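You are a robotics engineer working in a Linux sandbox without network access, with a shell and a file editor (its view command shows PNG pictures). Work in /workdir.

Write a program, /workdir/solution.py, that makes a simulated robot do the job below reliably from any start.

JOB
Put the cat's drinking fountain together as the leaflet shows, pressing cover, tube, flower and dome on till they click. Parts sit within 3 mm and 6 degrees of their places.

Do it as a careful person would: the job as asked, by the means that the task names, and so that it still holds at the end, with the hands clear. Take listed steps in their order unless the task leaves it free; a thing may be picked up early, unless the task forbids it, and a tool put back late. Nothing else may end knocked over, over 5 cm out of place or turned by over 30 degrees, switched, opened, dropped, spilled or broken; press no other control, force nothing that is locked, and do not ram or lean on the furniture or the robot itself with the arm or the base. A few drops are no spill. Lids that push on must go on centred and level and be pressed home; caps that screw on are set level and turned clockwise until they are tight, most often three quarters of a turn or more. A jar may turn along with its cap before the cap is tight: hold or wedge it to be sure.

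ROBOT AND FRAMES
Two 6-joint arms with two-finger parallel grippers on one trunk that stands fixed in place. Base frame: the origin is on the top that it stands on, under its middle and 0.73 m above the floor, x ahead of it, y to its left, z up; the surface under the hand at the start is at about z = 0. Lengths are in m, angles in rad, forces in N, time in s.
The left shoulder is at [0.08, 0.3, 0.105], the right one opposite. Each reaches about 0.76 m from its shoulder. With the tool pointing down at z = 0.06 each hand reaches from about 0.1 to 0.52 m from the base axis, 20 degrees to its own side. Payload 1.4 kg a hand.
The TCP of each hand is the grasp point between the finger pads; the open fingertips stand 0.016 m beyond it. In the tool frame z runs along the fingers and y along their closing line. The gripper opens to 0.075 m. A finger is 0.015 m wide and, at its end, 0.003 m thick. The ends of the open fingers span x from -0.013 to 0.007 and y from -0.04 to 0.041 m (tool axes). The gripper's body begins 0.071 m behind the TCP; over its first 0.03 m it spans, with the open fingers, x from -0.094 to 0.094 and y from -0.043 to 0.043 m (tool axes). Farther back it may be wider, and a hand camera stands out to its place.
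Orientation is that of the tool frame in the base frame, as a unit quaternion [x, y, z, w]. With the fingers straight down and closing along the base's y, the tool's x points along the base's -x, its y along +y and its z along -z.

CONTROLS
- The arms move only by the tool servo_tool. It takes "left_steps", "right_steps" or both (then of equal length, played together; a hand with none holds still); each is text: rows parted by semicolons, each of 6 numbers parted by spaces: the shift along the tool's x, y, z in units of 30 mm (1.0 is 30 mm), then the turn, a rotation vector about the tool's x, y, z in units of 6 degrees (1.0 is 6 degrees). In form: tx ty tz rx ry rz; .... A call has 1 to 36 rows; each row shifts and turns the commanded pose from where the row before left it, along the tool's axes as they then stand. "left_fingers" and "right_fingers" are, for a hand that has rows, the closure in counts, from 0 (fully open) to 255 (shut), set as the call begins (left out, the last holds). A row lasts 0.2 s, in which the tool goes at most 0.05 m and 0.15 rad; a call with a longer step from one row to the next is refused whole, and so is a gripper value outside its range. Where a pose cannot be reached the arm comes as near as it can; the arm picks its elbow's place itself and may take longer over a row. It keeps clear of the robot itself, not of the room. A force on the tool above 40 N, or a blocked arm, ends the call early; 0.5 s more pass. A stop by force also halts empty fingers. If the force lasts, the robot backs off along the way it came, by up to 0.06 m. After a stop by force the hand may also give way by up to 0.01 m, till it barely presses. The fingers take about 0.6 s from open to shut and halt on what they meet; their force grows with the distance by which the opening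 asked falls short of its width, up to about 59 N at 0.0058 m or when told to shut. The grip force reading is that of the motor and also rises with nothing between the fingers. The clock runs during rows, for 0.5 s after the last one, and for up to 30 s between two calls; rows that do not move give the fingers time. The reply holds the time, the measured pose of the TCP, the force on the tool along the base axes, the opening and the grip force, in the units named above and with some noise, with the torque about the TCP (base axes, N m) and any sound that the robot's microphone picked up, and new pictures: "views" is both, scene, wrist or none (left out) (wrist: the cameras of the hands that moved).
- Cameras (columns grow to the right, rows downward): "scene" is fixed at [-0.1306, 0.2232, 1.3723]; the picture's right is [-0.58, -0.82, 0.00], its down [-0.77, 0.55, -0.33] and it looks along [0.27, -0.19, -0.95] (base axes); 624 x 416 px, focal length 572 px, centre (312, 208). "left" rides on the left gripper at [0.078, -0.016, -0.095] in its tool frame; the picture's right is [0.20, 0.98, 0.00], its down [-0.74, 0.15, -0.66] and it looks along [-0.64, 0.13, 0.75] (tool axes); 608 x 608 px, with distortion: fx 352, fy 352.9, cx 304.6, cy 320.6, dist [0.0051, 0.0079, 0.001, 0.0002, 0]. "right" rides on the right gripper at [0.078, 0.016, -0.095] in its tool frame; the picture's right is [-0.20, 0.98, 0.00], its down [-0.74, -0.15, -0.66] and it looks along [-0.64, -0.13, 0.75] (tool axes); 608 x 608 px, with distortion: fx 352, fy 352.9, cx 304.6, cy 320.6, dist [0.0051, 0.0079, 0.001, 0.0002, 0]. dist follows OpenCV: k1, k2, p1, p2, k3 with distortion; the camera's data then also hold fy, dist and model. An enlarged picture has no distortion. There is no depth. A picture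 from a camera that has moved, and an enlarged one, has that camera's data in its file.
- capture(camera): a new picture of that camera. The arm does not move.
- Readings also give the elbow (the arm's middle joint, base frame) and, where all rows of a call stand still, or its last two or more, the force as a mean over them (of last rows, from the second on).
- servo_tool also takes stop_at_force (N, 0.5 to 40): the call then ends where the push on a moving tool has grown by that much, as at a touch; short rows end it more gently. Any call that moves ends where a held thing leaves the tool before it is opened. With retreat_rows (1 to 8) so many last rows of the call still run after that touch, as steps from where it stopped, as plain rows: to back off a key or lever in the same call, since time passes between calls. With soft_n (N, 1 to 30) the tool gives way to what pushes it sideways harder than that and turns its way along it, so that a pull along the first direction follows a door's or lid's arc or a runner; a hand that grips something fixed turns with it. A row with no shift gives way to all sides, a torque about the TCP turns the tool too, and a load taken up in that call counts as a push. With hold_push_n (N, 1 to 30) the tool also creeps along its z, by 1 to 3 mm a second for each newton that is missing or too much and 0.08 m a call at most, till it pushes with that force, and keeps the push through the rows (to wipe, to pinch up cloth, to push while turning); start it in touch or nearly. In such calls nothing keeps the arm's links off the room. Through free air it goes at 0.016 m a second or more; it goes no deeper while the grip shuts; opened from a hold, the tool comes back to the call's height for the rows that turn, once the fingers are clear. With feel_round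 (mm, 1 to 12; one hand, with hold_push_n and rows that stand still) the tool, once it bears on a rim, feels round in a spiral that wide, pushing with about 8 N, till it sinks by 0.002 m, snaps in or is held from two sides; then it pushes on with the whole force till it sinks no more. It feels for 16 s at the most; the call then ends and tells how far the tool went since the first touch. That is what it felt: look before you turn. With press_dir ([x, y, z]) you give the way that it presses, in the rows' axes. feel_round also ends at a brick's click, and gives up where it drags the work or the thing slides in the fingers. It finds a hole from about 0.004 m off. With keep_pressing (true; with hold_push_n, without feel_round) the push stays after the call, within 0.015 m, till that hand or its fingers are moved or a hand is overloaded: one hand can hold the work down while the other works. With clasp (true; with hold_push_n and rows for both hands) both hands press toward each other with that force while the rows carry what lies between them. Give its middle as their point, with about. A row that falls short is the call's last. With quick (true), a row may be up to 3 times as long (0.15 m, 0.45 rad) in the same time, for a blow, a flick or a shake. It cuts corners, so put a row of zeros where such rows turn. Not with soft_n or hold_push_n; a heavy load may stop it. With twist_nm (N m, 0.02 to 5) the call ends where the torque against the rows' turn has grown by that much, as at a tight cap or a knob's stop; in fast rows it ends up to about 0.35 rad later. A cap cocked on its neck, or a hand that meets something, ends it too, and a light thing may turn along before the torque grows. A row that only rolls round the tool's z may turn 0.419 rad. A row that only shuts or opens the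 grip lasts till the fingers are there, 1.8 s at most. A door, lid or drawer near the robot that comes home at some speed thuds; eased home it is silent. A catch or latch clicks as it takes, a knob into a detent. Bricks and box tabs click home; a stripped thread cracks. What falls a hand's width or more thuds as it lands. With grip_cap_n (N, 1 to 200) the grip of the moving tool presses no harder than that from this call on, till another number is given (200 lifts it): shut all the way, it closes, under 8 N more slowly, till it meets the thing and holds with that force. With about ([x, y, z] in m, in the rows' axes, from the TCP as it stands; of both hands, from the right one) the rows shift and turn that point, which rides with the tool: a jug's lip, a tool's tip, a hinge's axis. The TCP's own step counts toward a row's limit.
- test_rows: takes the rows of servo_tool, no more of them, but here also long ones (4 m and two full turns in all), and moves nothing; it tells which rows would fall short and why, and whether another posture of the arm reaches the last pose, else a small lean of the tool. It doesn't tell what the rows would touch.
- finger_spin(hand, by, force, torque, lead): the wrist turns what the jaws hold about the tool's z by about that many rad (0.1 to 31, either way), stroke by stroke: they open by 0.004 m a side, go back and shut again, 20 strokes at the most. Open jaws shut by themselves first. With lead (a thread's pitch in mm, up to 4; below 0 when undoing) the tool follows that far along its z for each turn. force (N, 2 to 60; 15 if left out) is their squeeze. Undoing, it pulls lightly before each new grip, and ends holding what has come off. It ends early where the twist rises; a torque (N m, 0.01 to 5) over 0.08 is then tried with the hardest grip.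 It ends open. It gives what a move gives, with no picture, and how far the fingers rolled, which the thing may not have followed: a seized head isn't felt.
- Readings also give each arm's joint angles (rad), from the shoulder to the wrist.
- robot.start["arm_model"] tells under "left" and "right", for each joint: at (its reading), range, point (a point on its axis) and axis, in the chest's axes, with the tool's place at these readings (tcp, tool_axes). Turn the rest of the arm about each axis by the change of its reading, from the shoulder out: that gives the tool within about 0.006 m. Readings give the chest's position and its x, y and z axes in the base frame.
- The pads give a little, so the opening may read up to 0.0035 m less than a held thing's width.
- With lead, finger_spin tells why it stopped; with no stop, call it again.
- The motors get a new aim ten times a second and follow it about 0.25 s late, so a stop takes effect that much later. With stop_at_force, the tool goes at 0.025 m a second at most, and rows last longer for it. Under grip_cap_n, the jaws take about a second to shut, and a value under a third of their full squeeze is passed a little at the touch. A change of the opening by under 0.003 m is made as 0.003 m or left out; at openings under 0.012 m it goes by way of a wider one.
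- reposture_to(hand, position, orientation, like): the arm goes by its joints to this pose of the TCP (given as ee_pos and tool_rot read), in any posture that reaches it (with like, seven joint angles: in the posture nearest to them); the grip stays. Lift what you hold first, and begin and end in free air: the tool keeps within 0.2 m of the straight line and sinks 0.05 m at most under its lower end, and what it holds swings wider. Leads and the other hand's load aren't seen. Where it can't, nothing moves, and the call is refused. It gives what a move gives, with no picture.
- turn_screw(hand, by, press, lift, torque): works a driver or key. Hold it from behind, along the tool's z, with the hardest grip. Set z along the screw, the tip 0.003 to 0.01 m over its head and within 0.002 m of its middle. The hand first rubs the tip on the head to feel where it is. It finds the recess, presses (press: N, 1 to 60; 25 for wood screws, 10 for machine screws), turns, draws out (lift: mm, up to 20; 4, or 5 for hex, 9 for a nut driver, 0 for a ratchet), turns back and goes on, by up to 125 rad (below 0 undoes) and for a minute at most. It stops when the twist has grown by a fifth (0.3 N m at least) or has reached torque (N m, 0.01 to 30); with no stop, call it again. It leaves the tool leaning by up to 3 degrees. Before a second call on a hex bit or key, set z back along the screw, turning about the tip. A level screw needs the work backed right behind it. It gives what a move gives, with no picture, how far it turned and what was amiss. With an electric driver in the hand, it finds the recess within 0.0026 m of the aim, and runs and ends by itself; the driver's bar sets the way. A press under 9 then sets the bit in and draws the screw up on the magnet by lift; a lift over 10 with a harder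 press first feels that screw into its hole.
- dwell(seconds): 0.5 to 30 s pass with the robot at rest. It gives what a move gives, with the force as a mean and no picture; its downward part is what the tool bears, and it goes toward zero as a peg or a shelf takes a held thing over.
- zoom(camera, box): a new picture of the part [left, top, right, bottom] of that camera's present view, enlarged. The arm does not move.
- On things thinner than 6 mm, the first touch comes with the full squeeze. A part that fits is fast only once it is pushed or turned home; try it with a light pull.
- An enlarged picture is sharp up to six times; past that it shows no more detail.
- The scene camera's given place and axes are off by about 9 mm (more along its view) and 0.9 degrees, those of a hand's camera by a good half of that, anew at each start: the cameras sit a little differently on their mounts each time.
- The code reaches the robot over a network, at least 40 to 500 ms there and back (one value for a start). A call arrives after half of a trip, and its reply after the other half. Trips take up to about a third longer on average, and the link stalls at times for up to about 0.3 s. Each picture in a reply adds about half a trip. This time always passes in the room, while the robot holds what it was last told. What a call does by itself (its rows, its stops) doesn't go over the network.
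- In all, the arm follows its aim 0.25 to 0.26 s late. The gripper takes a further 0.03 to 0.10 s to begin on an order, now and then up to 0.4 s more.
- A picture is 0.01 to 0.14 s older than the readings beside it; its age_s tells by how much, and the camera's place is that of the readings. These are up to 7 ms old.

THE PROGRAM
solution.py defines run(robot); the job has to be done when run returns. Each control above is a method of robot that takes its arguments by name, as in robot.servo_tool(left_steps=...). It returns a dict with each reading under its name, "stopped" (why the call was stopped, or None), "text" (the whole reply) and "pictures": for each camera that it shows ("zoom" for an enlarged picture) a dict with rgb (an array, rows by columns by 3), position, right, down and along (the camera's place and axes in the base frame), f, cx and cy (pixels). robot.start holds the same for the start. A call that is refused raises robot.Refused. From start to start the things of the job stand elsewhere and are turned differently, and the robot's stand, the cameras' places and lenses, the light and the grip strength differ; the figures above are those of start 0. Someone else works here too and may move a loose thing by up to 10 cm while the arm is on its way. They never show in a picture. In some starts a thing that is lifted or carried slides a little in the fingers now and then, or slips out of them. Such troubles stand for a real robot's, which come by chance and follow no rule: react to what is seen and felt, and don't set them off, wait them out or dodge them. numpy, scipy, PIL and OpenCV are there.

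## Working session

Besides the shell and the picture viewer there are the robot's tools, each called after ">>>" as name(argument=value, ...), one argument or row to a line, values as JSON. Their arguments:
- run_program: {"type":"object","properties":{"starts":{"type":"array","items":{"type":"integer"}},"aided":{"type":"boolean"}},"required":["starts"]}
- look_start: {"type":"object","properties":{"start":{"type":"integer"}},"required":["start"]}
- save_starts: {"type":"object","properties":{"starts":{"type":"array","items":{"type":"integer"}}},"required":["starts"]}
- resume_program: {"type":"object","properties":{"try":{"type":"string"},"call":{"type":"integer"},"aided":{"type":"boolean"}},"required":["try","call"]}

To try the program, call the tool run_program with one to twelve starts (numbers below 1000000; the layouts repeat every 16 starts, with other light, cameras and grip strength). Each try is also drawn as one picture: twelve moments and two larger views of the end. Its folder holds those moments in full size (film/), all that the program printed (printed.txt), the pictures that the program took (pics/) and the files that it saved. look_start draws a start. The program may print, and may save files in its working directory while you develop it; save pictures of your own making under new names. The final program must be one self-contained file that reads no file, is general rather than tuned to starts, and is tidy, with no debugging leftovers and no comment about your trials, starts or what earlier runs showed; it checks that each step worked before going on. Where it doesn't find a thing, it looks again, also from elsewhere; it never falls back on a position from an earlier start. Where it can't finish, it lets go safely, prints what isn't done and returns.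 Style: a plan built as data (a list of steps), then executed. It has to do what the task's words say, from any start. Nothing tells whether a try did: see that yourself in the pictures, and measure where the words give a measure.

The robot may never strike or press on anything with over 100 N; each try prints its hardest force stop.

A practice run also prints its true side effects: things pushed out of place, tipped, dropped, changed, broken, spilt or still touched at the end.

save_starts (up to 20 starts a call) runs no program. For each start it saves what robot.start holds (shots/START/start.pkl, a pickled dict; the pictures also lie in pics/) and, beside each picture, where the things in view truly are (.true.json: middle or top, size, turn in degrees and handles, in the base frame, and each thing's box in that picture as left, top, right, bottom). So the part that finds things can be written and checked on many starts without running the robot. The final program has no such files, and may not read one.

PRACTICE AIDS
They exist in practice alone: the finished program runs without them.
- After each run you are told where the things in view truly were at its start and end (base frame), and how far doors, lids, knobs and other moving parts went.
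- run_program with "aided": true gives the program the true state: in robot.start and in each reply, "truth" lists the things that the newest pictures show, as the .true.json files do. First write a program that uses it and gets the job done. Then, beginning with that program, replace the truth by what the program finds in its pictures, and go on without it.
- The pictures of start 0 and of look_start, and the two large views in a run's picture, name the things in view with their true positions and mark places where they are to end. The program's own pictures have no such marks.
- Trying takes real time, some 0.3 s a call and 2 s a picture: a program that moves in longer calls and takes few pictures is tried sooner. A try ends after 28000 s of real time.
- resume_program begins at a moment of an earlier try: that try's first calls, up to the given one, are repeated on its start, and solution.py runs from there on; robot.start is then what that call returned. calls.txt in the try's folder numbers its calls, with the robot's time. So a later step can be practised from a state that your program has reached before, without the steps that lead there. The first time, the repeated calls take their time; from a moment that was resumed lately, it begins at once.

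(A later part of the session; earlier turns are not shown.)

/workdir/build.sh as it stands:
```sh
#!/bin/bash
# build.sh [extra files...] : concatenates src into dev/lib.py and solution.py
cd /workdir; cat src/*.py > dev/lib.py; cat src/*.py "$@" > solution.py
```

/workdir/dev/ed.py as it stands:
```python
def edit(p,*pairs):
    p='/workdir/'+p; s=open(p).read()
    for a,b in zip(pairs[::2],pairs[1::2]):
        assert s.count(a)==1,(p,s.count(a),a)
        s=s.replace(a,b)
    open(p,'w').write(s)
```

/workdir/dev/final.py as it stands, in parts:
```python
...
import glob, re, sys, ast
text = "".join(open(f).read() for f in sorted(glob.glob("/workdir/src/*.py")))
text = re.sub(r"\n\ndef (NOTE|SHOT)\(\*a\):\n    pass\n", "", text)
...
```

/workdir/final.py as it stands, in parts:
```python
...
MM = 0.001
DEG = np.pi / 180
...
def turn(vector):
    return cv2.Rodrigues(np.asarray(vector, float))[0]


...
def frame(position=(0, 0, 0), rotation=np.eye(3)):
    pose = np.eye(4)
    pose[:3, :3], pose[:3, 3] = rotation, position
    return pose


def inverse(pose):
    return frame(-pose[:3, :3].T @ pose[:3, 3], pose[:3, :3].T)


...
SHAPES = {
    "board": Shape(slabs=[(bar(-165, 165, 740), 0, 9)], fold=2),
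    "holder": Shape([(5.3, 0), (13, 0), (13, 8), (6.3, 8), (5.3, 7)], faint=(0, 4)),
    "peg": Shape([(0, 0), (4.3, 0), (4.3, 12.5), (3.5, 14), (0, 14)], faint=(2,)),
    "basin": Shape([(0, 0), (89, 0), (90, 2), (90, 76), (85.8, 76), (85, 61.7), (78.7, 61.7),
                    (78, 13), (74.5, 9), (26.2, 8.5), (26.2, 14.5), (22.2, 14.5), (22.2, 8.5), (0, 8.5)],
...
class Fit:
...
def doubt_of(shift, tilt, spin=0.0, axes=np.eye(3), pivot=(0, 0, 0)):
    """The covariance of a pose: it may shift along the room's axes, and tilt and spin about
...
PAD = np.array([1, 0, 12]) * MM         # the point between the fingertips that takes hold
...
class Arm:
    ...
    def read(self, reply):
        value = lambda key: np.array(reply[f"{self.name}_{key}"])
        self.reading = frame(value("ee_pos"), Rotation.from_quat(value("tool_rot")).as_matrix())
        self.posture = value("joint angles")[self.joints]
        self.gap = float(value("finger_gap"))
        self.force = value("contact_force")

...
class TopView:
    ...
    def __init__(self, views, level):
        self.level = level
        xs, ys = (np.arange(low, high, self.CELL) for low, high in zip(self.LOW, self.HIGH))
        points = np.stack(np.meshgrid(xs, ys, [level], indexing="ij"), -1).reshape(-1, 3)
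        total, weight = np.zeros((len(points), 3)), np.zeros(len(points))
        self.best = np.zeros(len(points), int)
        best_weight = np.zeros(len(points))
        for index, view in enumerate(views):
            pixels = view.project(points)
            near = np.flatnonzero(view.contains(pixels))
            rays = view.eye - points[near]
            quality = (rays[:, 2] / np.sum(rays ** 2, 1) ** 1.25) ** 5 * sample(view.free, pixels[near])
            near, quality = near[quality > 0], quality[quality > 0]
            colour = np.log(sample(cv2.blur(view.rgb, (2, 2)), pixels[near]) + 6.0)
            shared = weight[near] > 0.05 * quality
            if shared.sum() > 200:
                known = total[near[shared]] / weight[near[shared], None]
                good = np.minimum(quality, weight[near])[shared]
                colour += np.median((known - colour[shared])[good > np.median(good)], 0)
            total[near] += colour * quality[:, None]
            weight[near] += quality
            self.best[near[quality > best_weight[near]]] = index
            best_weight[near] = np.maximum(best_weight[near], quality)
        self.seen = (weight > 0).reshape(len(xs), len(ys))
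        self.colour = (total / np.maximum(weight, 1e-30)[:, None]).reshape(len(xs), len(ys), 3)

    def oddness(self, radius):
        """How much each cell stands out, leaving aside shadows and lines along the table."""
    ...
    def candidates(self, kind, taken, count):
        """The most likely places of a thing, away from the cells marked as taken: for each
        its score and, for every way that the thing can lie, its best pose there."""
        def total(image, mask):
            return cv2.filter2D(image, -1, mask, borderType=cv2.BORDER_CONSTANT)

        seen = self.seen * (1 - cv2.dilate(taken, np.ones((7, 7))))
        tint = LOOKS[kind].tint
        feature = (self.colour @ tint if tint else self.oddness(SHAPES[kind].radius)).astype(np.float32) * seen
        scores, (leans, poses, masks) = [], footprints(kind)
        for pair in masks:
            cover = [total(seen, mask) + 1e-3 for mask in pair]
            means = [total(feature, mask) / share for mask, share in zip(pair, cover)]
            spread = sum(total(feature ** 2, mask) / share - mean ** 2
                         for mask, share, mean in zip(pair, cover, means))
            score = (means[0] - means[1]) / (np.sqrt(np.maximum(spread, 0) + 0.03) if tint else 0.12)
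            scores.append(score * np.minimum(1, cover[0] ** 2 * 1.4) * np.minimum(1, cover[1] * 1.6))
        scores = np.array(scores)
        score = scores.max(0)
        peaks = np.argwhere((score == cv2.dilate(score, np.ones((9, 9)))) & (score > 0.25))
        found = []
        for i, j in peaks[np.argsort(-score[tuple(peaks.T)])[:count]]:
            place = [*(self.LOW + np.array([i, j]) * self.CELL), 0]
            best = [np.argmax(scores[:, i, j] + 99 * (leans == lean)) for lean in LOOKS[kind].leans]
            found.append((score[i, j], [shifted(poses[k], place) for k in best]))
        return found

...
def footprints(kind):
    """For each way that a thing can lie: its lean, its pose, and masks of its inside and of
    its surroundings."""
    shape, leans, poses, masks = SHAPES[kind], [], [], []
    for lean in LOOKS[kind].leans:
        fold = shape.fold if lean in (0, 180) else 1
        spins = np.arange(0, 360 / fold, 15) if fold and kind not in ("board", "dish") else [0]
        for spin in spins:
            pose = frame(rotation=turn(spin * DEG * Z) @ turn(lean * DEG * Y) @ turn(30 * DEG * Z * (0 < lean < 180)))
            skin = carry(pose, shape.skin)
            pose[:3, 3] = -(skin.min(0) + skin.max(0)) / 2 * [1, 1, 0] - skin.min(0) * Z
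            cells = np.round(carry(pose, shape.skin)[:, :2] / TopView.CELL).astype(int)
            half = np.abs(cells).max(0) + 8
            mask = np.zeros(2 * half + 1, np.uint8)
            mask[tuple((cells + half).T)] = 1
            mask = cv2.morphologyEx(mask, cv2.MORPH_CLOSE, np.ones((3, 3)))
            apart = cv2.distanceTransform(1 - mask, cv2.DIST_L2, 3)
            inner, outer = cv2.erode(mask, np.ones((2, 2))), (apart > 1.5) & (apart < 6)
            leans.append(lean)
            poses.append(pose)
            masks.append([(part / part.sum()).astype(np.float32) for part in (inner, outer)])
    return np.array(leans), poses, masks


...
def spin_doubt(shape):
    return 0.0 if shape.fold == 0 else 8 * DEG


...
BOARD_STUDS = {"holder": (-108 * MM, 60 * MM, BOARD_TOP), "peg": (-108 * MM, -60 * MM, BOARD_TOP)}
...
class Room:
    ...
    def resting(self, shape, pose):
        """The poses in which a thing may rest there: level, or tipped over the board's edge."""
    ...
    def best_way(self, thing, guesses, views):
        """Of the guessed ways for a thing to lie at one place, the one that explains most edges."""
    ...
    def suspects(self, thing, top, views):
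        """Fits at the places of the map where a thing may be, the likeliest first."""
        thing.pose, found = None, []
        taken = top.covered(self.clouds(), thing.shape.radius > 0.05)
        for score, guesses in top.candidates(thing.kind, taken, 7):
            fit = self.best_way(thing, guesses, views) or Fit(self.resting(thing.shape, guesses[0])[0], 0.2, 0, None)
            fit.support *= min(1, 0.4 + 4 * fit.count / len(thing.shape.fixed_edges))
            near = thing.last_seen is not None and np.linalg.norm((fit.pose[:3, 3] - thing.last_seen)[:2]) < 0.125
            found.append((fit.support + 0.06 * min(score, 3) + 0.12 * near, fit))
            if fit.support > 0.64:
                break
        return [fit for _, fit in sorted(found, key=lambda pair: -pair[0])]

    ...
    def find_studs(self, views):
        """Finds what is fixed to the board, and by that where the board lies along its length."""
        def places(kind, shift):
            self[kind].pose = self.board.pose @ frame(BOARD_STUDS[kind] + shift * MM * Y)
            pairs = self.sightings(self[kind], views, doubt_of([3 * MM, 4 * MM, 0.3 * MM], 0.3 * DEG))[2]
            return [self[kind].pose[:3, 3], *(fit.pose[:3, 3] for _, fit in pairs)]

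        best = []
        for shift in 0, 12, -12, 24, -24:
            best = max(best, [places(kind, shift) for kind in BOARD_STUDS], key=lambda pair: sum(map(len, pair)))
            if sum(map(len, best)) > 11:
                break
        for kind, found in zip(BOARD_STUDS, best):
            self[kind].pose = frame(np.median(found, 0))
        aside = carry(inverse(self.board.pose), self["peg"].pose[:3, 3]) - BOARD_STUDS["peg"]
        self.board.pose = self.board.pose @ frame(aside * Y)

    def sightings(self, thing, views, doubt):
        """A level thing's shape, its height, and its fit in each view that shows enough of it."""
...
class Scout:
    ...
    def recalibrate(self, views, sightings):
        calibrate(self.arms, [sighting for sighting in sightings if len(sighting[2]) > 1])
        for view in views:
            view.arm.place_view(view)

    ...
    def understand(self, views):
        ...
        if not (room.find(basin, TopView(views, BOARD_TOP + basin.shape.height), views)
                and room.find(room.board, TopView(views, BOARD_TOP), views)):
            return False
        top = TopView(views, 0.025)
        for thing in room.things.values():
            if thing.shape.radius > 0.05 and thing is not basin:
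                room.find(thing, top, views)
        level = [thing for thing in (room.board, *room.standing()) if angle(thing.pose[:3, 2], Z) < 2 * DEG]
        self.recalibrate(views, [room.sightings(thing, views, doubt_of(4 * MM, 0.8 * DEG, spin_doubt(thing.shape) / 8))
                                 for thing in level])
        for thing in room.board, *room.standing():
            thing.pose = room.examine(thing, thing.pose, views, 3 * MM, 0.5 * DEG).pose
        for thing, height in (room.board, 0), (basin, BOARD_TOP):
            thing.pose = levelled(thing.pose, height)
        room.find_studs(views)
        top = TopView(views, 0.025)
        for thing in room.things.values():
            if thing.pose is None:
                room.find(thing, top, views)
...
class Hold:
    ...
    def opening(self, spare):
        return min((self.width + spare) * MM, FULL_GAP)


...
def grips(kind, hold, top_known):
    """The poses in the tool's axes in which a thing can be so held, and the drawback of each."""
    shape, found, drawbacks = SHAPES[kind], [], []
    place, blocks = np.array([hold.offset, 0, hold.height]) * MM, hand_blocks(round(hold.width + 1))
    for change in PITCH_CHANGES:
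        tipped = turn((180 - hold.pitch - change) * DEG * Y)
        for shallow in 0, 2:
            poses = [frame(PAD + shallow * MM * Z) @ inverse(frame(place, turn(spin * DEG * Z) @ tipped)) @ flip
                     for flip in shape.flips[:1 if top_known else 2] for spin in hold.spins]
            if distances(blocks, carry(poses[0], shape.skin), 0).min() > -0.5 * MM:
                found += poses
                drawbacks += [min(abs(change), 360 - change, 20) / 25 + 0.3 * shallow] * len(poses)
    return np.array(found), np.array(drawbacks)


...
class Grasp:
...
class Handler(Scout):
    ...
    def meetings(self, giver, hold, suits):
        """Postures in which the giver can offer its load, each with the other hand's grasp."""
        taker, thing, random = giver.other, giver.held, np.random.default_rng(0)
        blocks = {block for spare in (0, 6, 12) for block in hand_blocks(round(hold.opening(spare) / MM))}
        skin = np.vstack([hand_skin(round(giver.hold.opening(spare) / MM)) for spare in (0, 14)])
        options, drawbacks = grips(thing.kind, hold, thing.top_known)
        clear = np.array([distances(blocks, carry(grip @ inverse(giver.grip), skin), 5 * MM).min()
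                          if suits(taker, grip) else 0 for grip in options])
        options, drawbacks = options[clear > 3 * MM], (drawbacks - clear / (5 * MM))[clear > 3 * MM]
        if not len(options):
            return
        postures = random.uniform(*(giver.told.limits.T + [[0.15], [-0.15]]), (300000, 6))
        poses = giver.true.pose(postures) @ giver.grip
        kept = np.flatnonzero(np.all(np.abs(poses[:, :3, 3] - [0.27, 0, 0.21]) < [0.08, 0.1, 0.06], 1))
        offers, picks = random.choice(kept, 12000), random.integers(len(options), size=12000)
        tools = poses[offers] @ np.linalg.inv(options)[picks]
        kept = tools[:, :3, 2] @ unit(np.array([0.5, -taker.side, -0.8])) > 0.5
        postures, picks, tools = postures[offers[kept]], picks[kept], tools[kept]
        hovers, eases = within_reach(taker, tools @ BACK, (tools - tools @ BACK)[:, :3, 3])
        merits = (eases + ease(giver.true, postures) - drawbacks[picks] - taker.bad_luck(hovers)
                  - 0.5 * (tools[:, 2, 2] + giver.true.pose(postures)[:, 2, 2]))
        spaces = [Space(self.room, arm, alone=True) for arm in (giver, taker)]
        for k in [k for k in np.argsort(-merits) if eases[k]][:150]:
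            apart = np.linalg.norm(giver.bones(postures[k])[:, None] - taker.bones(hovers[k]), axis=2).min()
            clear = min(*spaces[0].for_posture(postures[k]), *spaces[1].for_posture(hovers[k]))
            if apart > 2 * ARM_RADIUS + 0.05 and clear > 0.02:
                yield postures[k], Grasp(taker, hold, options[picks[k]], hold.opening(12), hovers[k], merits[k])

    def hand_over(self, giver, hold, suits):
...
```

```bash
cd /workdir && cp -r src src_ctx12 && cd dev && cat > e1.py <<'EOF'
from ed import edit
import os; os.chdir('/workdir')
edit('src/40_find.py',
'''        self.level = level
''','',
'''        feature = (self.colour @ tint if tint else self.oddness(SHAPES[kind].radius)).astype(np.float32) * seen
''','''        feature = self.colour @ tint if tint else self.oddness(SHAPES[kind].radius)
        feature = feature.astype(np.float32) * seen
''',
'''            pose = frame(rotation=turn(spin * DEG * Z) @ turn(lean * DEG * Y) @ turn(30 * DEG * Z * (0 < lean < 180)))
''','''            roll = 30 * (0 < lean < 180)
            pose = frame(rotation=turn(spin * DEG * Z) @ turn(lean * DEG * Y) @ turn(roll * DEG * Z))
''')
edit('src/45_room.py',
'''            fit = self.best_way(thing, guesses, views) or Fit(self.resting(thing.shape, guesses[0])[0], 0.2, 0, None)
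''','''            fit = (self.best_way(thing, guesses, views)
                   or Fit(self.resting(thing.shape, guesses[0])[0], 0.2, 0, None))
''',
'''            near = thing.last_seen is not None and np.linalg.norm((fit.pose[:3, 3] - thing.last_seen)[:2]) < 0.125
''','''            near = (thing.last_seen is not None
                    and np.linalg.norm((fit.pose[:3, 3] - thing.last_seen)[:2]) < 0.125)
''',
'''            best = max(best, [places(kind, shift) for kind in BOARD_STUDS], key=lambda pair: sum(map(len, pair)))
''','''            pair = [places(kind, shift) for kind in BOARD_STUDS]
            best = max(best, pair, key=lambda option: sum(map(len, option)))
''')
edit('src/55_scout.py',
'''        self.recalibrate(views, [room.sightings(thing, views, doubt_of(4 * MM, 0.8 * DEG, spin_doubt(thing.shape) / 8))
                                 for thing in level])
''','''        doubts = [doubt_of(4 * MM, 0.8 * DEG, spin_doubt(thing.shape) / 8) for thing in level]
        self.recalibrate(views, [room.sightings(thing, views, doubt) for thing, doubt in zip(level, doubts)])
''')
edit('src/60_handle.py',
'''            poses = [frame(PAD + shallow * MM * Z) @ inverse(frame(place, turn(spin * DEG * Z) @ tipped)) @ flip
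''','''            tips = frame(PAD + shallow * MM * Z)
            poses = [tips @ inverse(frame(place, turn(spin * DEG * Z) @ tipped)) @ flip
''',
'''                yield postures[k], Grasp(taker, hold, options[picks[k]], hold.opening(12), hovers[k], merits[k])
''','''                grasp = Grasp(taker, hold, options[picks[k]], hold.opening(12), hovers[k], merits[k])
                yield postures[k], grasp
''')
EOF
python e1.py && cd .. && grep -n "\.level\b" src/*.py dev/rec.py dev/x7.py; python dev/final.py && cp final.py dev/lib.py && cd dev && (H1=1 timeout 560 python mock.py 0 3 6 9 12 15 > /tmp/m1.txt 2>&1 & H1=1 FLIP=1 timeout 560 python mock.py 1 4 7 8 11 14 > /tmp/m2.txt 2>&1; wait); cat /tmp/m1.txt /tmp/m2.txt
```

```text
unused def run
2524 lines
0 pump 56 impe 56 cove 74 foam 225 tube 310 dish 61 firs 59 seco 65 plat 65 flow 74 dome 62 | t1115 n690 pics200 cpu79 (np.float64(-0.0016), 'pump', 16) [('d', -92, 24, 334), ('d', -155, 21, 296), ('p', 77, 31, 315), ('p', 152, 26, 305)]
missing flower
3 pump 63 impe 64 cove 73 foam 208 tube 305 dish 65 firs 62 seco 107 plat 69 flow 64 dome 60 | t1150 n727 pics208 cpu73 (np.float64(-0.0024), 'tube', 424) [('d', -93, 24, 334), ('d', -169, 19, 292), ('p', 77, 32, 315), ('p', 151, 26, 304)]
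6 pump 63 impe 65 cove 67 foam 203 tube 316 dish 68 firs 60 seco 66 plat 65 flow 71 dome 69 | t1122 n706 pics204 cpu64 (np.float64(-0.0025), 'tube', 426) [('d', -92, 24, 335), ('d', -155, 21, 297), ('p', 78, 31, 315), ('p', 152, 26, 305)]
9 pump 56 impe 56 cove 73 foam 206 tube 324 dish 65 firs 103 seco 69 plat 69 flow 75 dome 70 | t1176 n731 pics209 cpu65 (np.float64(-0.0024), 'tube', 426) [('d', -92, 24, 334), ('d', -155, 21, 296), ('p', 77, 31, 315), ('p', 152, 26, 305)]
12 pump 58 impe 96 cove 76 foam 225 tube 300 dish 62 firs 70 seco 67 plat 68 flow 74 dome 72 | t1178 n714 pics204 cpu75 (np.float64(-0.0021), 'tube', 309) [('d', -84, 27, 330), ('d', -169, 19, 293), ('p', 77, 31, 315), ('p', 152, 26, 305)]
15 pump 66 impe 53 cove 72 foam 223 tube 342 dish 65 firs 61 seco 65 plat 68 flow 75 dome 74 | t1173 n715 pics204 cpu77 (np.float64(-0.0023), 'tube', 432) [('d', -93, 24, 312), ('d', -166, 20, 288), ('p', 81, 32, 335), ('p', 178, 30, 294)]
1 pump 55 impe 52 cove 130 foam 222 tube 289 dish 66 firs 62 seco 67 plat 64 flow 67 dome 69 | t1153 n717 pics206 cpu71 (np.float64(-0.0025), 'tube', 320) [('d', 175, 23, 297), ('d', -113, 20, 311), ('p', 78, 31, 314), ('p', 152, 26, 304)]
4 pump 57 impe 63 cove 64 foam 214 tube 279 dish 66 firs 106 seco 107 plat 73 flow 70 dome 69 | t1177 n735 pics211 cpu72 (np.float64(-0.0022), 'tube', 408) [('d', -92, 24, 335), ('d', -169, 25, 282), ('p', 77, 31, 315), ('p', 152, 26, 305)]
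missing cover
7 pump 56 impe 83 cove 110 foam 198 tube 289 dish 69 firs 66 seco 116 plat 66 flow 74 dome 71 | t1205 n754 pics215 cpu69 (np.float64(-0.002), 'tube', 445) [('d', 175, 23, 297), ('d', -114, 30, 293), ('p', 77, 31, 315), ('p', 152, 26, 305)]
missing foam ring
8 pump 56 impe 54 cove 64 foam 212 tube 275 dish 65 firs 58 seco 114 plat 69 flow 71 dome 71 | t1119 n705 pics205 cpu65 (np.float64(-0.0018), 'pump', 16) [('d', 175, 23, 296), ('d', -114, 30, 292), ('p', 77, 32, 315), ('p', 151, 26, 304)]
11 pump 57 impe 52 cove 66 foam 196 tube 308 dish 63 firs 58 seco 62 plat 71 flow 77 dome 73 | t1092 n695 pics202 cpu68 (np.float64(-0.0017), 'pump', 16) [('d', -78, 32, 341), ('d', -157, 12, 342), ('p', 81, 32, 334), ('p', 176, 23, 321)]
14 pump 53 impe 52 cove 71 foam 211 tube 315 dish 62 firs 70 seco 65 plat 63 flow 76 dome 72 | t1120 n705 pics204 cpu70 (np.float64(-0.0024), 'tube', 422) [('d', -92, 24, 335), ('d', -169, 19, 292), ('p', 78, 31, 314), ('p', 152, 26, 304)]
```

```bash
cd /workdir && ./build.sh && cd dev && H1=1 V=1 FIRST=3 LAST=4 timeout 300 python mock.py 0 | cut -c1-170 | head -70
```

```text
   #10 t15 inspect foam ring  
   #22 t35 suspect foam ring  
   #28 t50 inspect foam ring  
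   #28 t50 suspect foam ring  
   #34 t64 inspect foam ring  
   #106 t164 suspect foam ring  
   #112 t175 inspect foam ring  
   #117 t187 take foam ring   [-0.1  0.1 -0.   0.  -0.  -0. ]
   #120 t192 reached [ 0.2  0.2  0.5  0.1 -0.1 -0. ]
   #122 t196 soft 0.056100000000000004 0.05617647058823529
   #122 t196 gap 0.05617647058823529
   #124 t198 grip foam ring   [-0.5  0.4 -0.3 -0.1 -0.1  0.1]
   #128 t207 grip foam ring   [ 0.1 -0.1 -0.2  0.1 -0.  -0.1]
   #134 t217 measure [-0.1  0.1  0.   0.  -0.1  0. ] to home [-0.1  0.1 48.   0.  -0.1  0. ]
   #137 t220 measure [ 0.   0.  -0.1 -0.   0.   0. ] to home [ 2.1  2.4 48.   2.8 -2.6  0. ]
   #137 t220 miss [-0. -0.  0. -0. -0. -0.]
   #138 t223 entered [-1.3 -1.4  9.2 -1.2  1.1  0. ] 
   #139 t223 grip foam ring   [-0.2 -0.2  0.3 -0.   0.1 -0. ]
   #141 t224 measure [ 0.   0.   0.1 -0.   0.   0. ] to home [-1.3 -1.4  9.3 -1.3  1.2  0. ]
   #141 t224 set [-1.3 -1.4  9.3 -1.3  1.2  0. ] 
   #144 t228 check [-0.  -0.3 -0.   0.1 -0.1 -0. ]
0 foam 223 | t243 n149 pics49 cpu10 (np.float64(-0.0001), 'foam ring', 118) 
```

```bash
cd /workdir && python dev/final.py && cp final.py solution.py && cp final.py final_A.py && python -c "import ast;ast.parse(open('solution.py').read())" && tail -15 solution.py
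```

```text
unused def run
2524 lines
    Step("flower", "tube", 50, 14, 8, *FLOWER, click=True, guide="plate"),
    Step("dome", "flower", 18, 14, 8, Hold(32, 7, 18), click=True),
]


def run(robot):
    builder, todo = Builder(robot), list(PLAN)
    try:
        builder.survey()
        while todo and builder.build(todo[0]):
            todo.pop(0)
    except Mishap as mishap:
        print(mishap)
    builder.finish()
    print("Not done: " + ", ".join(step.part for step in todo) if todo else "The fountain is put together.")
```

>>> run_program(
  starts=[160,161,162,163,164,165,166,167,168,169,170,171],
)

```text
start 160: the program ran to its end; ended at 1393 s after 858 calls; force stops 0; side effects: none; picture: runs/043_start160/film.png
truly, at the start (base frame, m): cordless pump middle [0.155, -0.083, 0.021], turned 130.0 degrees; impeller middle [0.284, -0.184, 0.021], turned -172.0 degrees; foam ring middle [0.152, -0.219, 0.016], turned 16.0 degrees; filter dish middle [0.441, 0.268, 0.022], turned 129.0 degrees; carbon filter middle [0.225, 0.333, 0.019], turned 41.0 degrees; carbon filter middle [0.234, -0.354, 0.019], turned -23.0 degrees; drinking plate middle [0.4, -0.225, 0.021], turned -90.0 degrees; impeller cover middle [0.191, -0.017, 0.021], turned -180.0 degrees; riser tube middle [0.23, -0.238, 0.017], turned 67.0 degrees; flower spout middle [0.181, 0.186, 0.022], turned 64.0 degrees; flower dome middle [0.226, -0.157, 0.018], turned 7.0 degrees; fountain leaflet middle [0.615, -0.164, 0.133], turned -91.0 degrees; fountain basin middle [0.375, -0.015, 0.047], turned -90.0 degrees; drying board middle [0.33, -0.015, 0.012], turned -90.0 degrees; linen napkin middle [0.568, -0.602, 0.131], its own corners [[0.735, -0.441, 0.132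], [0.431, -0.437, 0.134], [0.413, -0.744, 0.131], [0.718, -0.749, 0.131]], 100% lying open
truly, at the end (base frame, m): filter dish middle [0.376, -0.015, 0.072], turned 100.0 degrees; carbon filter middle [0.37, 0.02, 0.073], turned 100.0 degrees; drinking plate middle [0.375, -0.016, 0.09], turned 0.0 degrees; riser tube middle [0.375, -0.016, 0.086], turned 62.0 degrees; flower spout middle [0.375, -0.016, 0.12], turned 60.0 degrees; flower dome middle [0.375, -0.016, 0.134], turned 37.0 degrees; fountain leaflet middle [0.615, -0.164, 0.133], turned -91.0 degrees; fountain basin middle [0.375, -0.015, 0.047], turned -90.0 degrees; drying board middle [0.33, -0.015, 0.012], turned -90.0 degrees; linen napkin middle [0.568, -0.602, 0.131], its own corners [[0.735, -0.441, 0.132], [0.431, -0.437, 0.134], [0.413, -0.744, 0.131], [0.718, -0.749, 0.131]], 100% lying open
The fountain is put together.

start 161: the program ran to its end; ended at 1571 s after 811 calls; force stops 0; side effects: none; picture: runs/043_start161/film.png
truly, at the start (base frame, m): cordless pump middle [0.263, 0.215, 0.024], turned 132.0 degrees; impeller middle [0.241, -0.109, 0.021], turned 37.0 degrees; foam ring middle [0.106, -0.119, 0.01], turned 18.0 degrees; filter dish middle [0.449, 0.222, 0.022], turned -22.0 degrees; carbon filter middle [0.243, 0.307, 0.019], turned 90.0 degrees; carbon filter middle [0.243, -0.337, 0.019], turned -90.0 degrees; drinking plate middle [0.4, -0.225, 0.021], turned -90.0 degrees; impeller cover middle [0.154, -0.246, 0.018], turned 13.0 degrees; flower spout middle [0.094, 0.08, 0.013], turned 105.0 degrees; flower dome middle [0.275, -0.22, 0.018], turned 74.0 degrees; fountain leaflet middle [0.632, -0.186, 0.133], turned -91.0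 degrees; fountain basin middle [0.375, -0.015, 0.047], turned -90.0 degrees; drying board middle [0.33, -0.015, 0.012], turned -90.0 degrees; linen napkin middle [0.568, -0.602, 0.131], its own corners [[0.735, -0.441, 0.132], [0.431, -0.437, 0.134], [0.413, -0.744, 0.131], [0.718, -0.749, 0.131]], 100% lying open
truly, at the end (base frame, m): cordless pump middle [0.376, -0.015, 0.032], turned 42.0 degrees; filter dish middle [0.375, -0.014, 0.072], turned -80.0 degrees; carbon filter middle [0.368, 0.022, 0.073], turned 100.0 degrees; drinking plate middle [0.375, -0.016, 0.09], turned -150.0 degrees; riser tube middle [0.376, -0.015, 0.086], turned 102.0 degrees; flower spout middle [0.376, -0.015, 0.12], turned -100.0 degrees; flower dome middle [0.376, -0.015, 0.134], turned -176.0 degrees; fountain basin middle [0.375, -0.015, 0.047], turned -90.0 degrees; fountain leaflet middle [0.632, -0.186, 0.133], turned -91.0 degrees; drying board middle [0.33, -0.015, 0.012], turned -90.0 degrees; linen napkin middle [0.568, -0.602, 0.131], its own corners [[0.735, -0.441, 0.132], [0.431, -0.437, 0.134], [0.413, -0.744, 0.131], [0.718, -0.749, 0.131]], 100% lying open
The fountain is put together.

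start 162: the program ran to its end; ended at 1513 s after 919 calls; force stops 0; side effects: none; picture: runs/043_start162/film.png
truly, at the start (base frame, m): cordless pump middle [0.034, 0.127, 0.015], turned 12.0 degrees; impeller middle [0.255, 0.052, 0.021], turned -116.0 degrees; foam ring middle [0.222, -0.15, 0.019], turned -90.0 degrees; filter dish middle [0.456, 0.25, 0.022], turned -49.0 degrees; carbon filter middle [0.205, 0.331, 0.019], turned 77.0 degrees; carbon filter middle [0.202, -0.358, 0.019], turned -30.0 degrees; drinking plate middle [0.4, -0.225, 0.021], turned -90.0 degrees; impeller cover middle [0.222, -0.015, 0.021], turned -90.0 degrees; riser tube middle [0.142, -0.179, 0.008], turned -162.0 degrees; flower spout middle [0.124, 0.075, 0.013], turned 28.0 degrees; flower dome middle [0.336, -0.383, 0.018], turned 122.0 degrees; fountain leaflet middle [0.639, -0.169, 0.133], turned -92.0 degrees; fountain basin middle [0.375, -0.015, 0.047], turned -90.0 degrees; drying board middle [0.33, -0.015, 0.012], turned -90.0 degrees; linen napkin middle [0.568, -0.602, 0.131], its own corners [[0.735, -0.441, 0.132], [0.431, -0.437, 0.134], [0.413, -0.744, 0.131], [0.718, -0.749, 0.131]], 100% lying open
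truly, at the end (base frame, m): filter dish middle [0.374, -0.015, 0.072], turned -80.0 degrees; carbon filter middle [0.381, -0.051, 0.073], turned -80.0 degrees; drinking plate middle [0.375, -0.015, 0.09], turned -138.0 degrees; riser tube middle [0.375, -0.015, 0.086], turned 113.0 degrees; flower spout middle [0.375, -0.015, 0.12], turned -1.0 degrees; flower dome middle [0.375, -0.015, 0.134], turned 152.0 degrees; fountain basin middle [0.375, -0.015, 0.047], turned -90.0 degrees; drying board middle [0.33, -0.015, 0.012], turned -90.0 degrees; fountain leaflet middle [0.639, -0.169, 0.133], turned -92.0 degrees; linen napkin middle [0.568, -0.602, 0.131], its own corners [[0.735, -0.441, 0.132], [0.431, -0.437, 0.134], [0.413, -0.744, 0.131], [0.718, -0.749, 0.131]], 100% lying open
foam ring: the right arm cannot reach where it should go
plate: the plate is no longer where it was
The fountain is put together.

start 163: the program ran to its end; ended at 1666 s after 1008 calls; force stops 0; side effects: none; picture: runs/043_start163/film.png
truly, at the start (base frame, m): cordless pump middle [0.075, 0.171, 0.015], turned 47.0 degrees; impeller middle [0.125, 0.062, 0.012], turned 122.0 degrees; foam ring middle [0.24, -0.167, 0.019], turned -74.0 degrees; filter dish middle [0.479, 0.226, 0.022], turned 22.0 degrees; carbon filter middle [0.285, 0.296, 0.019], turned 89.0 degrees; carbon filter middle [0.202, -0.323, 0.019], turned 75.0 degrees; drinking plate middle [0.4, -0.225, 0.021], turned -90.0 degrees; impeller cover middle [0.155, -0.119, 0.018], turned 124.0 degrees; riser tube middle [0.304, -0.349, 0.017], turned 25.0 degrees; flower dome middle [0.169, -0.193, 0.018], turned -71.0 degrees; fountain leaflet middle [0.638, -0.129,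 0.133], turned -99.0 degrees; fountain basin middle [0.375, -0.015, 0.047], turned -90.0 degrees; drying board middle [0.33, -0.015, 0.012], turned -90.0 degrees; linen napkin middle [0.568, -0.602, 0.131], its own corners [[0.735, -0.441, 0.132], [0.431, -0.437, 0.134], [0.413, -0.744, 0.131], [0.718, -0.749, 0.131]], 100% lying open
truly, at the end (base frame, m): filter dish middle [0.374, -0.015, 0.072], turned 80.0 degrees; carbon filter middle [0.38, 0.021, 0.073], turned 79.0 degrees; drinking plate middle [0.374, -0.015, 0.09], turned -140.0 degrees; flower spout middle [0.375, -0.014, 0.12], turned -140.0 degrees; flower dome middle [0.375, -0.014, 0.134], turned -6.0 degrees; fountain basin middle [0.375, -0.015, 0.047], turned -90.0 degrees; drying board middle [0.33, -0.015, 0.012], turned -90.0 degrees; fountain leaflet middle [0.638, -0.129, 0.133], turned -99.0 degrees; linen napkin middle [0.568, -0.602, 0.131], its own corners [[0.735, -0.441, 0.132], [0.431, -0.437, 0.134], [0.413, -0.744, 0.131], [0.718, -0.749, 0.131]], 100% lying open
pump: the right arm's push ended early (None)
The fountain is put together.

start 164: the program ran to its end; ended at 1456 s after 856 calls; force stops 0; side effects: none; picture: runs/043_start164/film.png
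truly, at the start (base frame, m): cordless pump middle [0.13, 0.177, 0.015], turned 135.0 degrees; impeller middle [0.285, -0.209, 0.021], turned -90.0 degrees; foam ring middle [0.189, -0.13, 0.019], turned 20.0 degrees; filter dish middle [0.398, 0.19, 0.022], turned -90.0 degrees; carbon filter middle [0.211, 0.322, 0.019], turned -76.0 degrees; carbon filter middle [0.194, -0.334, 0.019], turned -83.0 degrees; drinking plate middle [0.4, -0.225, 0.021], turned -90.0 degrees; impeller cover middle [0.168, -0.043, 0.021], turned 111.0 degrees; riser tube middle [0.271, 0.11, 0.017], turned -1.0 degrees; flower spout middle [0.242, 0.192, 0.022], turned -156.0 degrees; flower dome middle [0.175, -0.215, 0.018], turned -93.0 degrees; fountain leaflet middle [0.642, -0.152, 0.133], turned -82.0 degrees; fountain basin middle [0.375, -0.015, 0.047], turned -90.0 degrees; drying board middle [0.33, -0.015, 0.012], turned -90.0 degrees; linen napkin middle [0.568, -0.602, 0.131], its own corners [[0.735, -0.441, 0.132], [0.431, -0.437, 0.134], [0.413, -0.744, 0.131], [0.718, -0.749, 0.131]], 100% lying open
truly, at the end (base frame, m): filter dish middle [0.375, -0.014, 0.072], turned -80.0 degrees; carbon filter middle [0.368, 0.022, 0.073], turned 99.0 degrees; drinking plate middle [0.375, -0.015, 0.09], turned -90.0 degrees; flower spout middle [0.375, -0.014, 0.12], turned -150.0 degrees; flower dome middle [0.375, -0.014, 0.134], turned -54.0 degrees; fountain basin middle [0.375, -0.015, 0.047], turned -90.0 degrees; drying board middle [0.33, -0.015, 0.012], turned -90.0 degrees; fountain leaflet middle [0.642, -0.152, 0.133], turned -82.0 degrees; linen napkin middle [0.568, -0.602, 0.131], its own corners [[0.735, -0.441, 0.132], [0.431, -0.437, 0.134], [0.413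, -0.744, 0.131], [0.718, -0.749, 0.131]], 100% lying open
The fountain is put together.

start 165: the program ran to its end; ended at 1597 s after 952 calls; force stops 0; side effects: none; picture: runs/043_start165/film.png
truly, at the start (base frame, m): cordless pump middle [0.167, 0.097, 0.024], turned 14.0 degrees; foam ring middle [0.178, -0.138, 0.019], turned -99.0 degrees; filter dish middle [0.422, 0.281, 0.022], turned -80.0 degrees; carbon filter middle [0.243, 0.307, 0.019], turned 90.0 degrees; carbon filter middle [0.2, -0.337, 0.019], turned -178.0 degrees; drinking plate middle [0.4, -0.225, 0.021], turned -90.0 degrees; impeller cover middle [0.174, -0.061, 0.021], turned 106.0 degrees; riser tube middle [0.285, 0.164, 0.017], turned -29.0 degrees; flower spout middle [0.18, 0.208, 0.022], turned 165.0 degrees; flower dome middle [0.249, -0.025, 0.018], turned 167.0 degrees; fountain leaflet middle [0.64, -0.133, 0.133], turned -86.0 degrees; fountain basin middle [0.375, -0.015, 0.047], turned -90.0 degrees; drying board middle [0.33, -0.015, 0.012], turned -90.0 degrees; linen napkin middle [0.568, -0.602, 0.131], its own corners [[0.735, -0.441, 0.132], [0.431, -0.437, 0.134], [0.413, -0.744, 0.131], [0.718, -0.749, 0.131]], 100% lying open; hub leaflet middle [0.61, -0.309, -0.207], turned -180.0 degrees; badge stand leaflet middle [0.175, -0.309, -0.207], turned -180.0 degrees
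truly, at the end (base frame, m): filter dish middle [0.375, -0.016, 0.072], turned -81.0 degrees; carbon filter middle [0.37, 0.02, 0.073], turned 98.0 degrees; drinking plate middle [0.375, -0.016, 0.09], turned -130.0 degrees; riser tube middle [0.375, -0.016, 0.086], turned 76.0 degrees; flower spout middle [0.375, -0.016, 0.12], turned 120.0 degrees; flower dome middle [0.375, -0.016, 0.134], turned 118.0 degrees; fountain basin middle [0.375, -0.015, 0.047], turned -90.0 degrees; drying board middle [0.33, -0.015, 0.012], turned -90.0 degrees; fountain leaflet middle [0.64, -0.133, 0.133], turned -86.0 degrees; linen napkin middle [0.568, -0.602, 0.131], its own corners [[0.735, -0.441, 0.132], [0.431, -0.437, 0.134], [0.413, -0.744, 0.131], [0.718, -0.749, 0.131]], 100% lying open; badge stand leaflet middle [0.175, -0.309, -0.207], turned -180.0 degrees
impeller: the impeller has slipped out of the fingers
The fountain is put together.

start 166: the program ran to its end; ended at 1380 s after 864 calls; force stops 0; side effects: none; picture: runs/043_start166/film.png
truly, at the start (base frame, m): cordless pump middle [0.153, -0.022, 0.02], turned 66.0 degrees; impeller middle [0.042, 0.138, 0.012], turned -162.0 degrees; foam ring middle [0.222, -0.15, 0.019], turned -90.0 degrees; filter dish middle [0.447, 0.188, 0.022], turned -11.0 degrees; carbon filter middle [0.243, 0.307, 0.019], turned 90.0 degrees; carbon filter middle [0.219, -0.336, 0.019], turned -55.0 degrees; drinking plate middle [0.4, -0.225, 0.021], turned -90.0 degrees; impeller cover middle [0.138, -0.107, 0.012], turned 131.0 degrees; riser tube middle [0.304, 0.111, 0.017], turned 7.0 degrees; flower spout middle [0.222, 0.2, 0.022], turned -90.0 degrees; flower dome middle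 [0.171, -0.234, 0.018], turned -120.0 degrees; fountain leaflet middle [0.648, -0.155, 0.133], turned -91.0 degrees; fountain basin middle [0.375, -0.015, 0.047], turned -90.0 degrees; drying board middle [0.33, -0.015, 0.012], turned -90.0 degrees; linen napkin middle [0.568, -0.602, 0.131], its own corners [[0.735, -0.441, 0.132], [0.431, -0.437, 0.134], [0.413, -0.744, 0.131], [0.718, -0.749, 0.131]], 100% lying open
truly, at the end (base frame, m): filter dish middle [0.374, -0.015, 0.072], turned -80.0 degrees; carbon filter middle [0.368, 0.021, 0.073], turned 100.0 degrees; drinking plate middle [0.374, -0.015, 0.09], turned -40.0 degrees; riser tube middle [0.375, -0.015, 0.086], turned -70.0 degrees; flower spout middle [0.375, -0.015, 0.12], turned 150.0 degrees; flower dome middle [0.375, -0.015, 0.134], turned -50.0 degrees; fountain basin middle [0.375, -0.015, 0.047], turned -90.0 degrees; drying board middle [0.33, -0.015, 0.012], turned -90.0 degrees; fountain leaflet middle [0.648, -0.155, 0.133], turned -91.0 degrees; linen napkin middle [0.568, -0.602, 0.131], its own corners [[0.735, -0.441, 0.132], [0.431, -0.437, 0.134], [0.413, -0.744, 0.131], [0.718, -0.749, 0.131]], 100% lying open
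The fountain is put together.

start 167: the program ran to its end; ended at 1665 s after 890 calls; force stops 0; side effects: none; picture: runs/043_start167/film.png
truly, at the start (base frame, m): cordless pump middle [0.222, 0.11, 0.024], turned -90.0 degrees; impeller middle [0.113, 0.12, 0.012], turned 50.0 degrees; foam ring middle [0.21, -0.201, 0.019], turned 113.0 degrees; filter dish middle [0.466, 0.216, 0.022], turned -25.0 degrees; carbon filter middle [0.216, 0.31, 0.019], turned 101.0 degrees; carbon filter middle [0.207, -0.328, 0.019], turned 61.0 degrees; drinking plate middle [0.4, -0.225, 0.021], turned -90.0 degrees; impeller cover middle [0.071, -0.083, 0.012], turned 69.0 degrees; riser tube middle [0.251, -0.078, 0.017], turned -65.0 degrees; flower spout middle [0.156, 0.202, 0.019], turned -161.0 degrees; flower dome middle [0.367, -0.363, 0.018], turned -180.0 degrees; fountain leaflet middle [0.63, -0.128, 0.133], turned -89.0 degrees; fountain basin middle [0.375, -0.015, 0.047], turned -90.0 degrees; drying board middle [0.33, -0.015, 0.012], turned -90.0 degrees; linen napkin middle [0.568, -0.602, 0.131], its own corners [[0.735, -0.441, 0.132], [0.431, -0.437, 0.134], [0.413, -0.744, 0.131], [0.718, -0.749, 0.131]], 100% lying open
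truly, at the end (base frame, m): filter dish middle [0.375, -0.014, 0.072], turned -100.0 degrees; carbon filter middle [0.368, -0.05, 0.073], turned -100.0 degrees; drinking plate middle [0.376, -0.014, 0.09], turned -40.0 degrees; riser tube middle [0.375, -0.014, 0.086], turned 2.0 degrees; flower spout middle [0.375, -0.014, 0.12], turned 10.0 degrees; flower dome middle [0.375, -0.014, 0.134], turned -140.0 degrees; fountain basin middle [0.375, -0.015, 0.047], turned -90.0 degrees; drying board middle [0.33, -0.015, 0.012], turned -90.0 degrees; fountain leaflet middle [0.63, -0.128, 0.133], turned -89.0 degrees; linen napkin middle [0.568, -0.602, 0.131], its own corners [[0.735, -0.441, 0.132], [0.431, -0.437, 0.134], [0.413, -0.744, 0.131], [0.718, -0.749, 0.131]], 100% lying open
The fountain is put together.

start 168: the program ran to its end; ended at 1700 s after 908 calls; force stops 0; side effects: none; picture: runs/043_start168/film.png
truly, at the start (base frame, m): cordless pump middle [0.222, 0.089, 0.024], turned 73.0 degrees; impeller middle [0.095, 0.135, 0.012], turned -80.0 degrees; foam ring middle [0.262, -0.242, 0.019], turned 171.0 degrees; filter dish middle [0.442, 0.267, 0.022], turned 2.0 degrees; carbon filter middle [0.228, 0.335, 0.019], turned 142.0 degrees; carbon filter middle [0.154, -0.344, 0.017], turned -177.0 degrees; drinking plate middle [0.4, -0.225, 0.021], turned -90.0 degrees; impeller cover middle [0.157, 0.066, 0.018], turned 21.0 degrees; riser tube middle [0.15, 0.219, 0.008], turned -178.0 degrees; flower spout middle [0.18, -0.033, 0.022], turned 21.0 degrees; flower dome middle [0.324, -0.35, 0.018], turned 167.0 degrees; fountain basin middle [0.375, -0.015, 0.047], turned -90.0 degrees; drying board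 middle [0.33, -0.015, 0.012], turned -90.0 degrees; fountain leaflet middle [0.656, -0.092, 0.133], turned -100.0 degrees; linen napkin middle [0.568, -0.602, 0.131], its own corners [[0.735, -0.441, 0.132], [0.431, -0.437, 0.134], [0.413, -0.744, 0.131], [0.718, -0.749, 0.131]], 100% lying open
truly, at the end (base frame, m): filter dish middle [0.375, -0.016, 0.072], turned -100.0 degrees; carbon filter middle [0.382, 0.02, 0.073], turned 79.0 degrees; drinking plate middle [0.375, -0.016, 0.09], turned -147.0 degrees; riser tube middle [0.375, -0.015, 0.086], turned 108.0 degrees; flower spout middle [0.375, -0.015, 0.12], turned -60.0 degrees; flower dome middle [0.375, -0.015, 0.134], turned -63.0 degrees; fountain basin middle [0.375, -0.015, 0.047], turned -90.0 degrees; drying board middle [0.33, -0.015, 0.012], turned -90.0 degrees; linen napkin middle [0.568, -0.602, 0.131], its own corners [[0.735, -0.441, 0.132], [0.431, -0.437, 0.134], [0.413, -0.744, 0.131], [0.718, -0.749, 0.131]], 100% lying open; fountain leaflet middle [0.656, -0.092, 0.133], turned -100.0 degrees
The fountain is put together.

start 169: the program ran to its end; ended at 1432 s after 888 calls; force stops 0; side effects: none; picture: runs/043_start169/film.png
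truly, at the start (base frame, m): cordless pump middle [0.135, 0.124, 0.015], turned -121.0 degrees; impeller middle [0.242, 0.067, 0.021], turned 162.0 degrees; foam ring middle [0.195, -0.135, 0.019], turned 113.0 degrees; filter dish middle [0.443, 0.241, 0.022], turned 123.0 degrees; carbon filter middle [0.202, 0.346, 0.019], turned 120.0 degrees; carbon filter middle [0.191, -0.26, 0.019], turned -175.0 degrees; drinking plate middle [0.4, -0.225, 0.021], turned -90.0 degrees; impeller cover middle [0.222, -0.015, 0.021], turned -90.0 degrees; riser tube middle [0.122, -0.133, 0.008], turned -98.0 degrees; flower spout middle [0.257, 0.183, 0.022], turned 35.0 degrees; flower dome middle [0.169, -0.011, 0.018], turned 101.0 degrees; fountain basin middle [0.375, -0.015, 0.047], turned -90.0 degrees; fountain leaflet middle [0.65, -0.127, 0.133], turned -84.0 degrees; drying board middle [0.33, -0.015, 0.012], turned -90.0 degrees; linen napkin middle [0.568, -0.602, 0.131], its own corners [[0.735, -0.441, 0.132], [0.431, -0.437, 0.134], [0.413, -0.744, 0.131], [0.718, -0.749, 0.131]], 100% lying open
truly, at the end (base frame, m): filter dish middle [0.375, -0.014, 0.072], turned 80.0 degrees; carbon filter middle [0.381, 0.022, 0.073], turned 79.0 degrees; drinking plate middle [0.374, -0.015, 0.09], turned -149.0 degrees; riser tube middle [0.375, -0.015, 0.086], turned -74.0 degrees; flower spout middle [0.375, -0.015, 0.12], turned 0.0 degrees; flower dome middle [0.375, -0.015, 0.134], turned 71.0 degrees; fountain basin middle [0.375, -0.015, 0.047], turned -90.0 degrees; drying board middle [0.33, -0.015, 0.012], turned -90.0 degrees; linen napkin middle [0.568, -0.602, 0.131], its own corners [[0.735, -0.441, 0.132], [0.431, -0.437, 0.134], [0.413,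 -0.744, 0.131], [0.718, -0.749, 0.131]], 100% lying open; fountain leaflet middle [0.65, -0.127, 0.133], turned -84.0 degrees
The fountain is put together.

start 170: the program ran to its end; ended at 1788 s after 827 calls; force stops 1, the hardest at 40 N; side effects: none; picture: runs/043_start170/film.png
truly, at the start (base frame, m): cordless pump middle [0.355, 0.346, 0.024], turned -73.0 degrees; impeller middle [0.17, 0.122, 0.021], turned -68.0 degrees; foam ring middle [0.23, -0.159, 0.019], turned -114.0 degrees; filter dish middle [0.398, 0.19, 0.022], turned -90.0 degrees; carbon filter middle [0.243, 0.307, 0.019], turned 90.0 degrees; carbon filter middle [0.3, -0.374, 0.019], turned -90.0 degrees; drinking plate middle [0.4, -0.225, 0.021], turned -90.0 degrees; riser tube middle [0.136, -0.109, 0.008], turned -31.0 degrees; flower spout middle [0.183, 0.208, 0.022], turned -23.0 degrees; flower dome middle [0.165, -0.39, 0.014], turned 15.0 degrees; fountain basin middle [0.375, -0.015, 0.047], turned -90.0 degrees; drying board middle [0.33, -0.015, 0.012], turned -90.0 degrees; fountain leaflet middle [0.664, -0.116, 0.133], turned -80.0 degrees; linen napkin middle [0.568, -0.602, 0.131], its own corners [[0.735, -0.441, 0.132], [0.431, -0.437, 0.134], [0.413, -0.744, 0.131], [0.718, -0.749, 0.131]], 100% lying open; hub leaflet middle [0.61, -0.309, -0.207], turned -180.0 degrees; badge stand leaflet middle [0.175, -0.309, -0.207], turned -180.0 degrees
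truly, at the end (base frame, m): cordless pump middle [0.375, -0.016, 0.032], turned -123.0 degrees; filter dish middle [0.374, -0.015, 0.072], turned -80.0 degrees; carbon filter middle [0.381, -0.05, 0.073], turned -80.0 degrees; drinking plate middle [0.375, -0.015, 0.09], turned -139.0 degrees; riser tube middle [0.375, -0.016, 0.086], turned -82.0 degrees; flower spout middle [0.375, -0.016, 0.12], turned -50.0 degrees; flower dome middle [0.375, -0.016, 0.134], turned 175.0 degrees; fountain basin middle [0.375, -0.015, 0.047], turned -90.0 degrees; drying board middle [0.33, -0.015, 0.012], turned -90.0 degrees; linen napkin middle [0.568, -0.602, 0.131], its own corners [[0.735, -0.441, 0.132], [0.431, -0.437, 0.134], [0.413, -0.744, 0.131], [0.718, -0.749, 0.131]], 100% lying open; fountain leaflet middle [0.664, -0.116, 0.133], turned -80.0 degrees; badge stand leaflet middle [0.175, -0.309, -0.207], turned -180.0 degrees
cover: the cover is no longer where it was
The fountain is put together.

start 171: the program ran to its end; ended at 1607 s after 793 calls; force stops 0; side effects: none; picture: runs/043_start171/film.png
truly, at the start (base frame, m): cordless pump middle [0.188, -0.135, 0.024], turned 122.0 degrees; impeller middle [0.167, -0.193, 0.021], turned -40.0 degrees; foam ring middle [0.226, -0.033, 0.019], turned -39.0 degrees; filter dish middle [0.461, 0.259, 0.022], turned 115.0 degrees; carbon filter middle [0.243, 0.357, 0.019], turned 90.0 degrees; carbon filter middle [0.243, -0.287, 0.019], turned -90.0 degrees; drinking plate middle [0.4, -0.175, 0.021], turned -90.0 degrees; impeller cover middle [0.182, 0.073, 0.021], turned -47.0 degrees; riser tube middle [0.151, -0.102, 0.014], turned -60.0 degrees; flower spout middle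 [0.249, 0.26, 0.022], turned -8.0 degrees; flower dome middle [0.223, -0.209, 0.018], turned -149.0 degrees; fountain basin middle [0.375, 0.035, 0.047], turned -90.0 degrees; drying board middle [0.33, 0.035, 0.012], turned -90.0 degrees; fountain leaflet middle [0.642, -0.106, 0.133], turned -86.0 degrees; linen napkin middle [0.568, -0.552, 0.131], its own corners [[0.735, -0.391, 0.132], [0.431, -0.387, 0.134], [0.413, -0.694, 0.131], [0.718, -0.699, 0.131]], 100% lying open
truly, at the end (base frame, m): filter dish middle [0.374, 0.035, 0.072], turned 99.0 degrees; carbon filter middle [0.369, 0.072, 0.073], turned 99.0 degrees; drinking plate middle [0.374, 0.034, 0.09], turned -148.0 degrees; riser tube middle [0.375, 0.035, 0.086], turned -150.0 degrees; flower spout middle [0.375, 0.035, 0.12], turned -160.0 degrees; flower dome middle [0.375, 0.035, 0.134], turned -89.0 degrees; fountain basin middle [0.375, 0.035, 0.047], turned -90.0 degrees; drying board middle [0.33, 0.035, 0.012], turned -90.0 degrees; linen napkin middle [0.568, -0.552, 0.131], its own corners [[0.735, -0.391, 0.132], [0.431, -0.387, 0.134], [0.413, -0.694, 0.131], [0.718, -0.699, 0.131]], 100% lying open; fountain leaflet middle [0.642, -0.106, 0.133], turned -86.0 degrees
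impeller: the right arm's push ended early (None)
The fountain is put together.
```

```bash
cd /workdir && cmp solution.py final_A.py && echo same; ls runs/043_start170 runs/043_start170/film; ls runs/043_start170/pics | wc -l; head -5 runs/043_start170/calls.txt; for s in 160 161 162 163 164 165 166 167 168 169 170 171; do echo $s $(grep -ci snap runs/043_start$s/calls.txt) $(wc -l < runs/043_start$s/calls.txt); done; du -sh runs; df -h /workdir | tail -1
```

```text
same
runs/043_start170:
calls.txt
film
film.png
pics
printed.txt
solution.py

runs/043_start170/film:
00_0s.png
01_50s.png
02_85s.png
03_169s.png
04_270s.png
05_425s.png
06_593s.png
07_824s.png
08_1024s.png
09_1270s.png
10_1486s.png
11_1788s.png
458
1 0.3 s capture
2 1.2 s zoom
3 2.2 s capture
4 3.1 s zoom
5 4.2 s test_rows
160 0 858
161 0 811
162 0 919
163 0 1008
164 0 856
165 0 952
166 0 864
167 0 890
168 0 908
169 0 888
170 0 827
171 0 793
9.6G	runs
/dev/vda        252G   12G   71G  14% /
```

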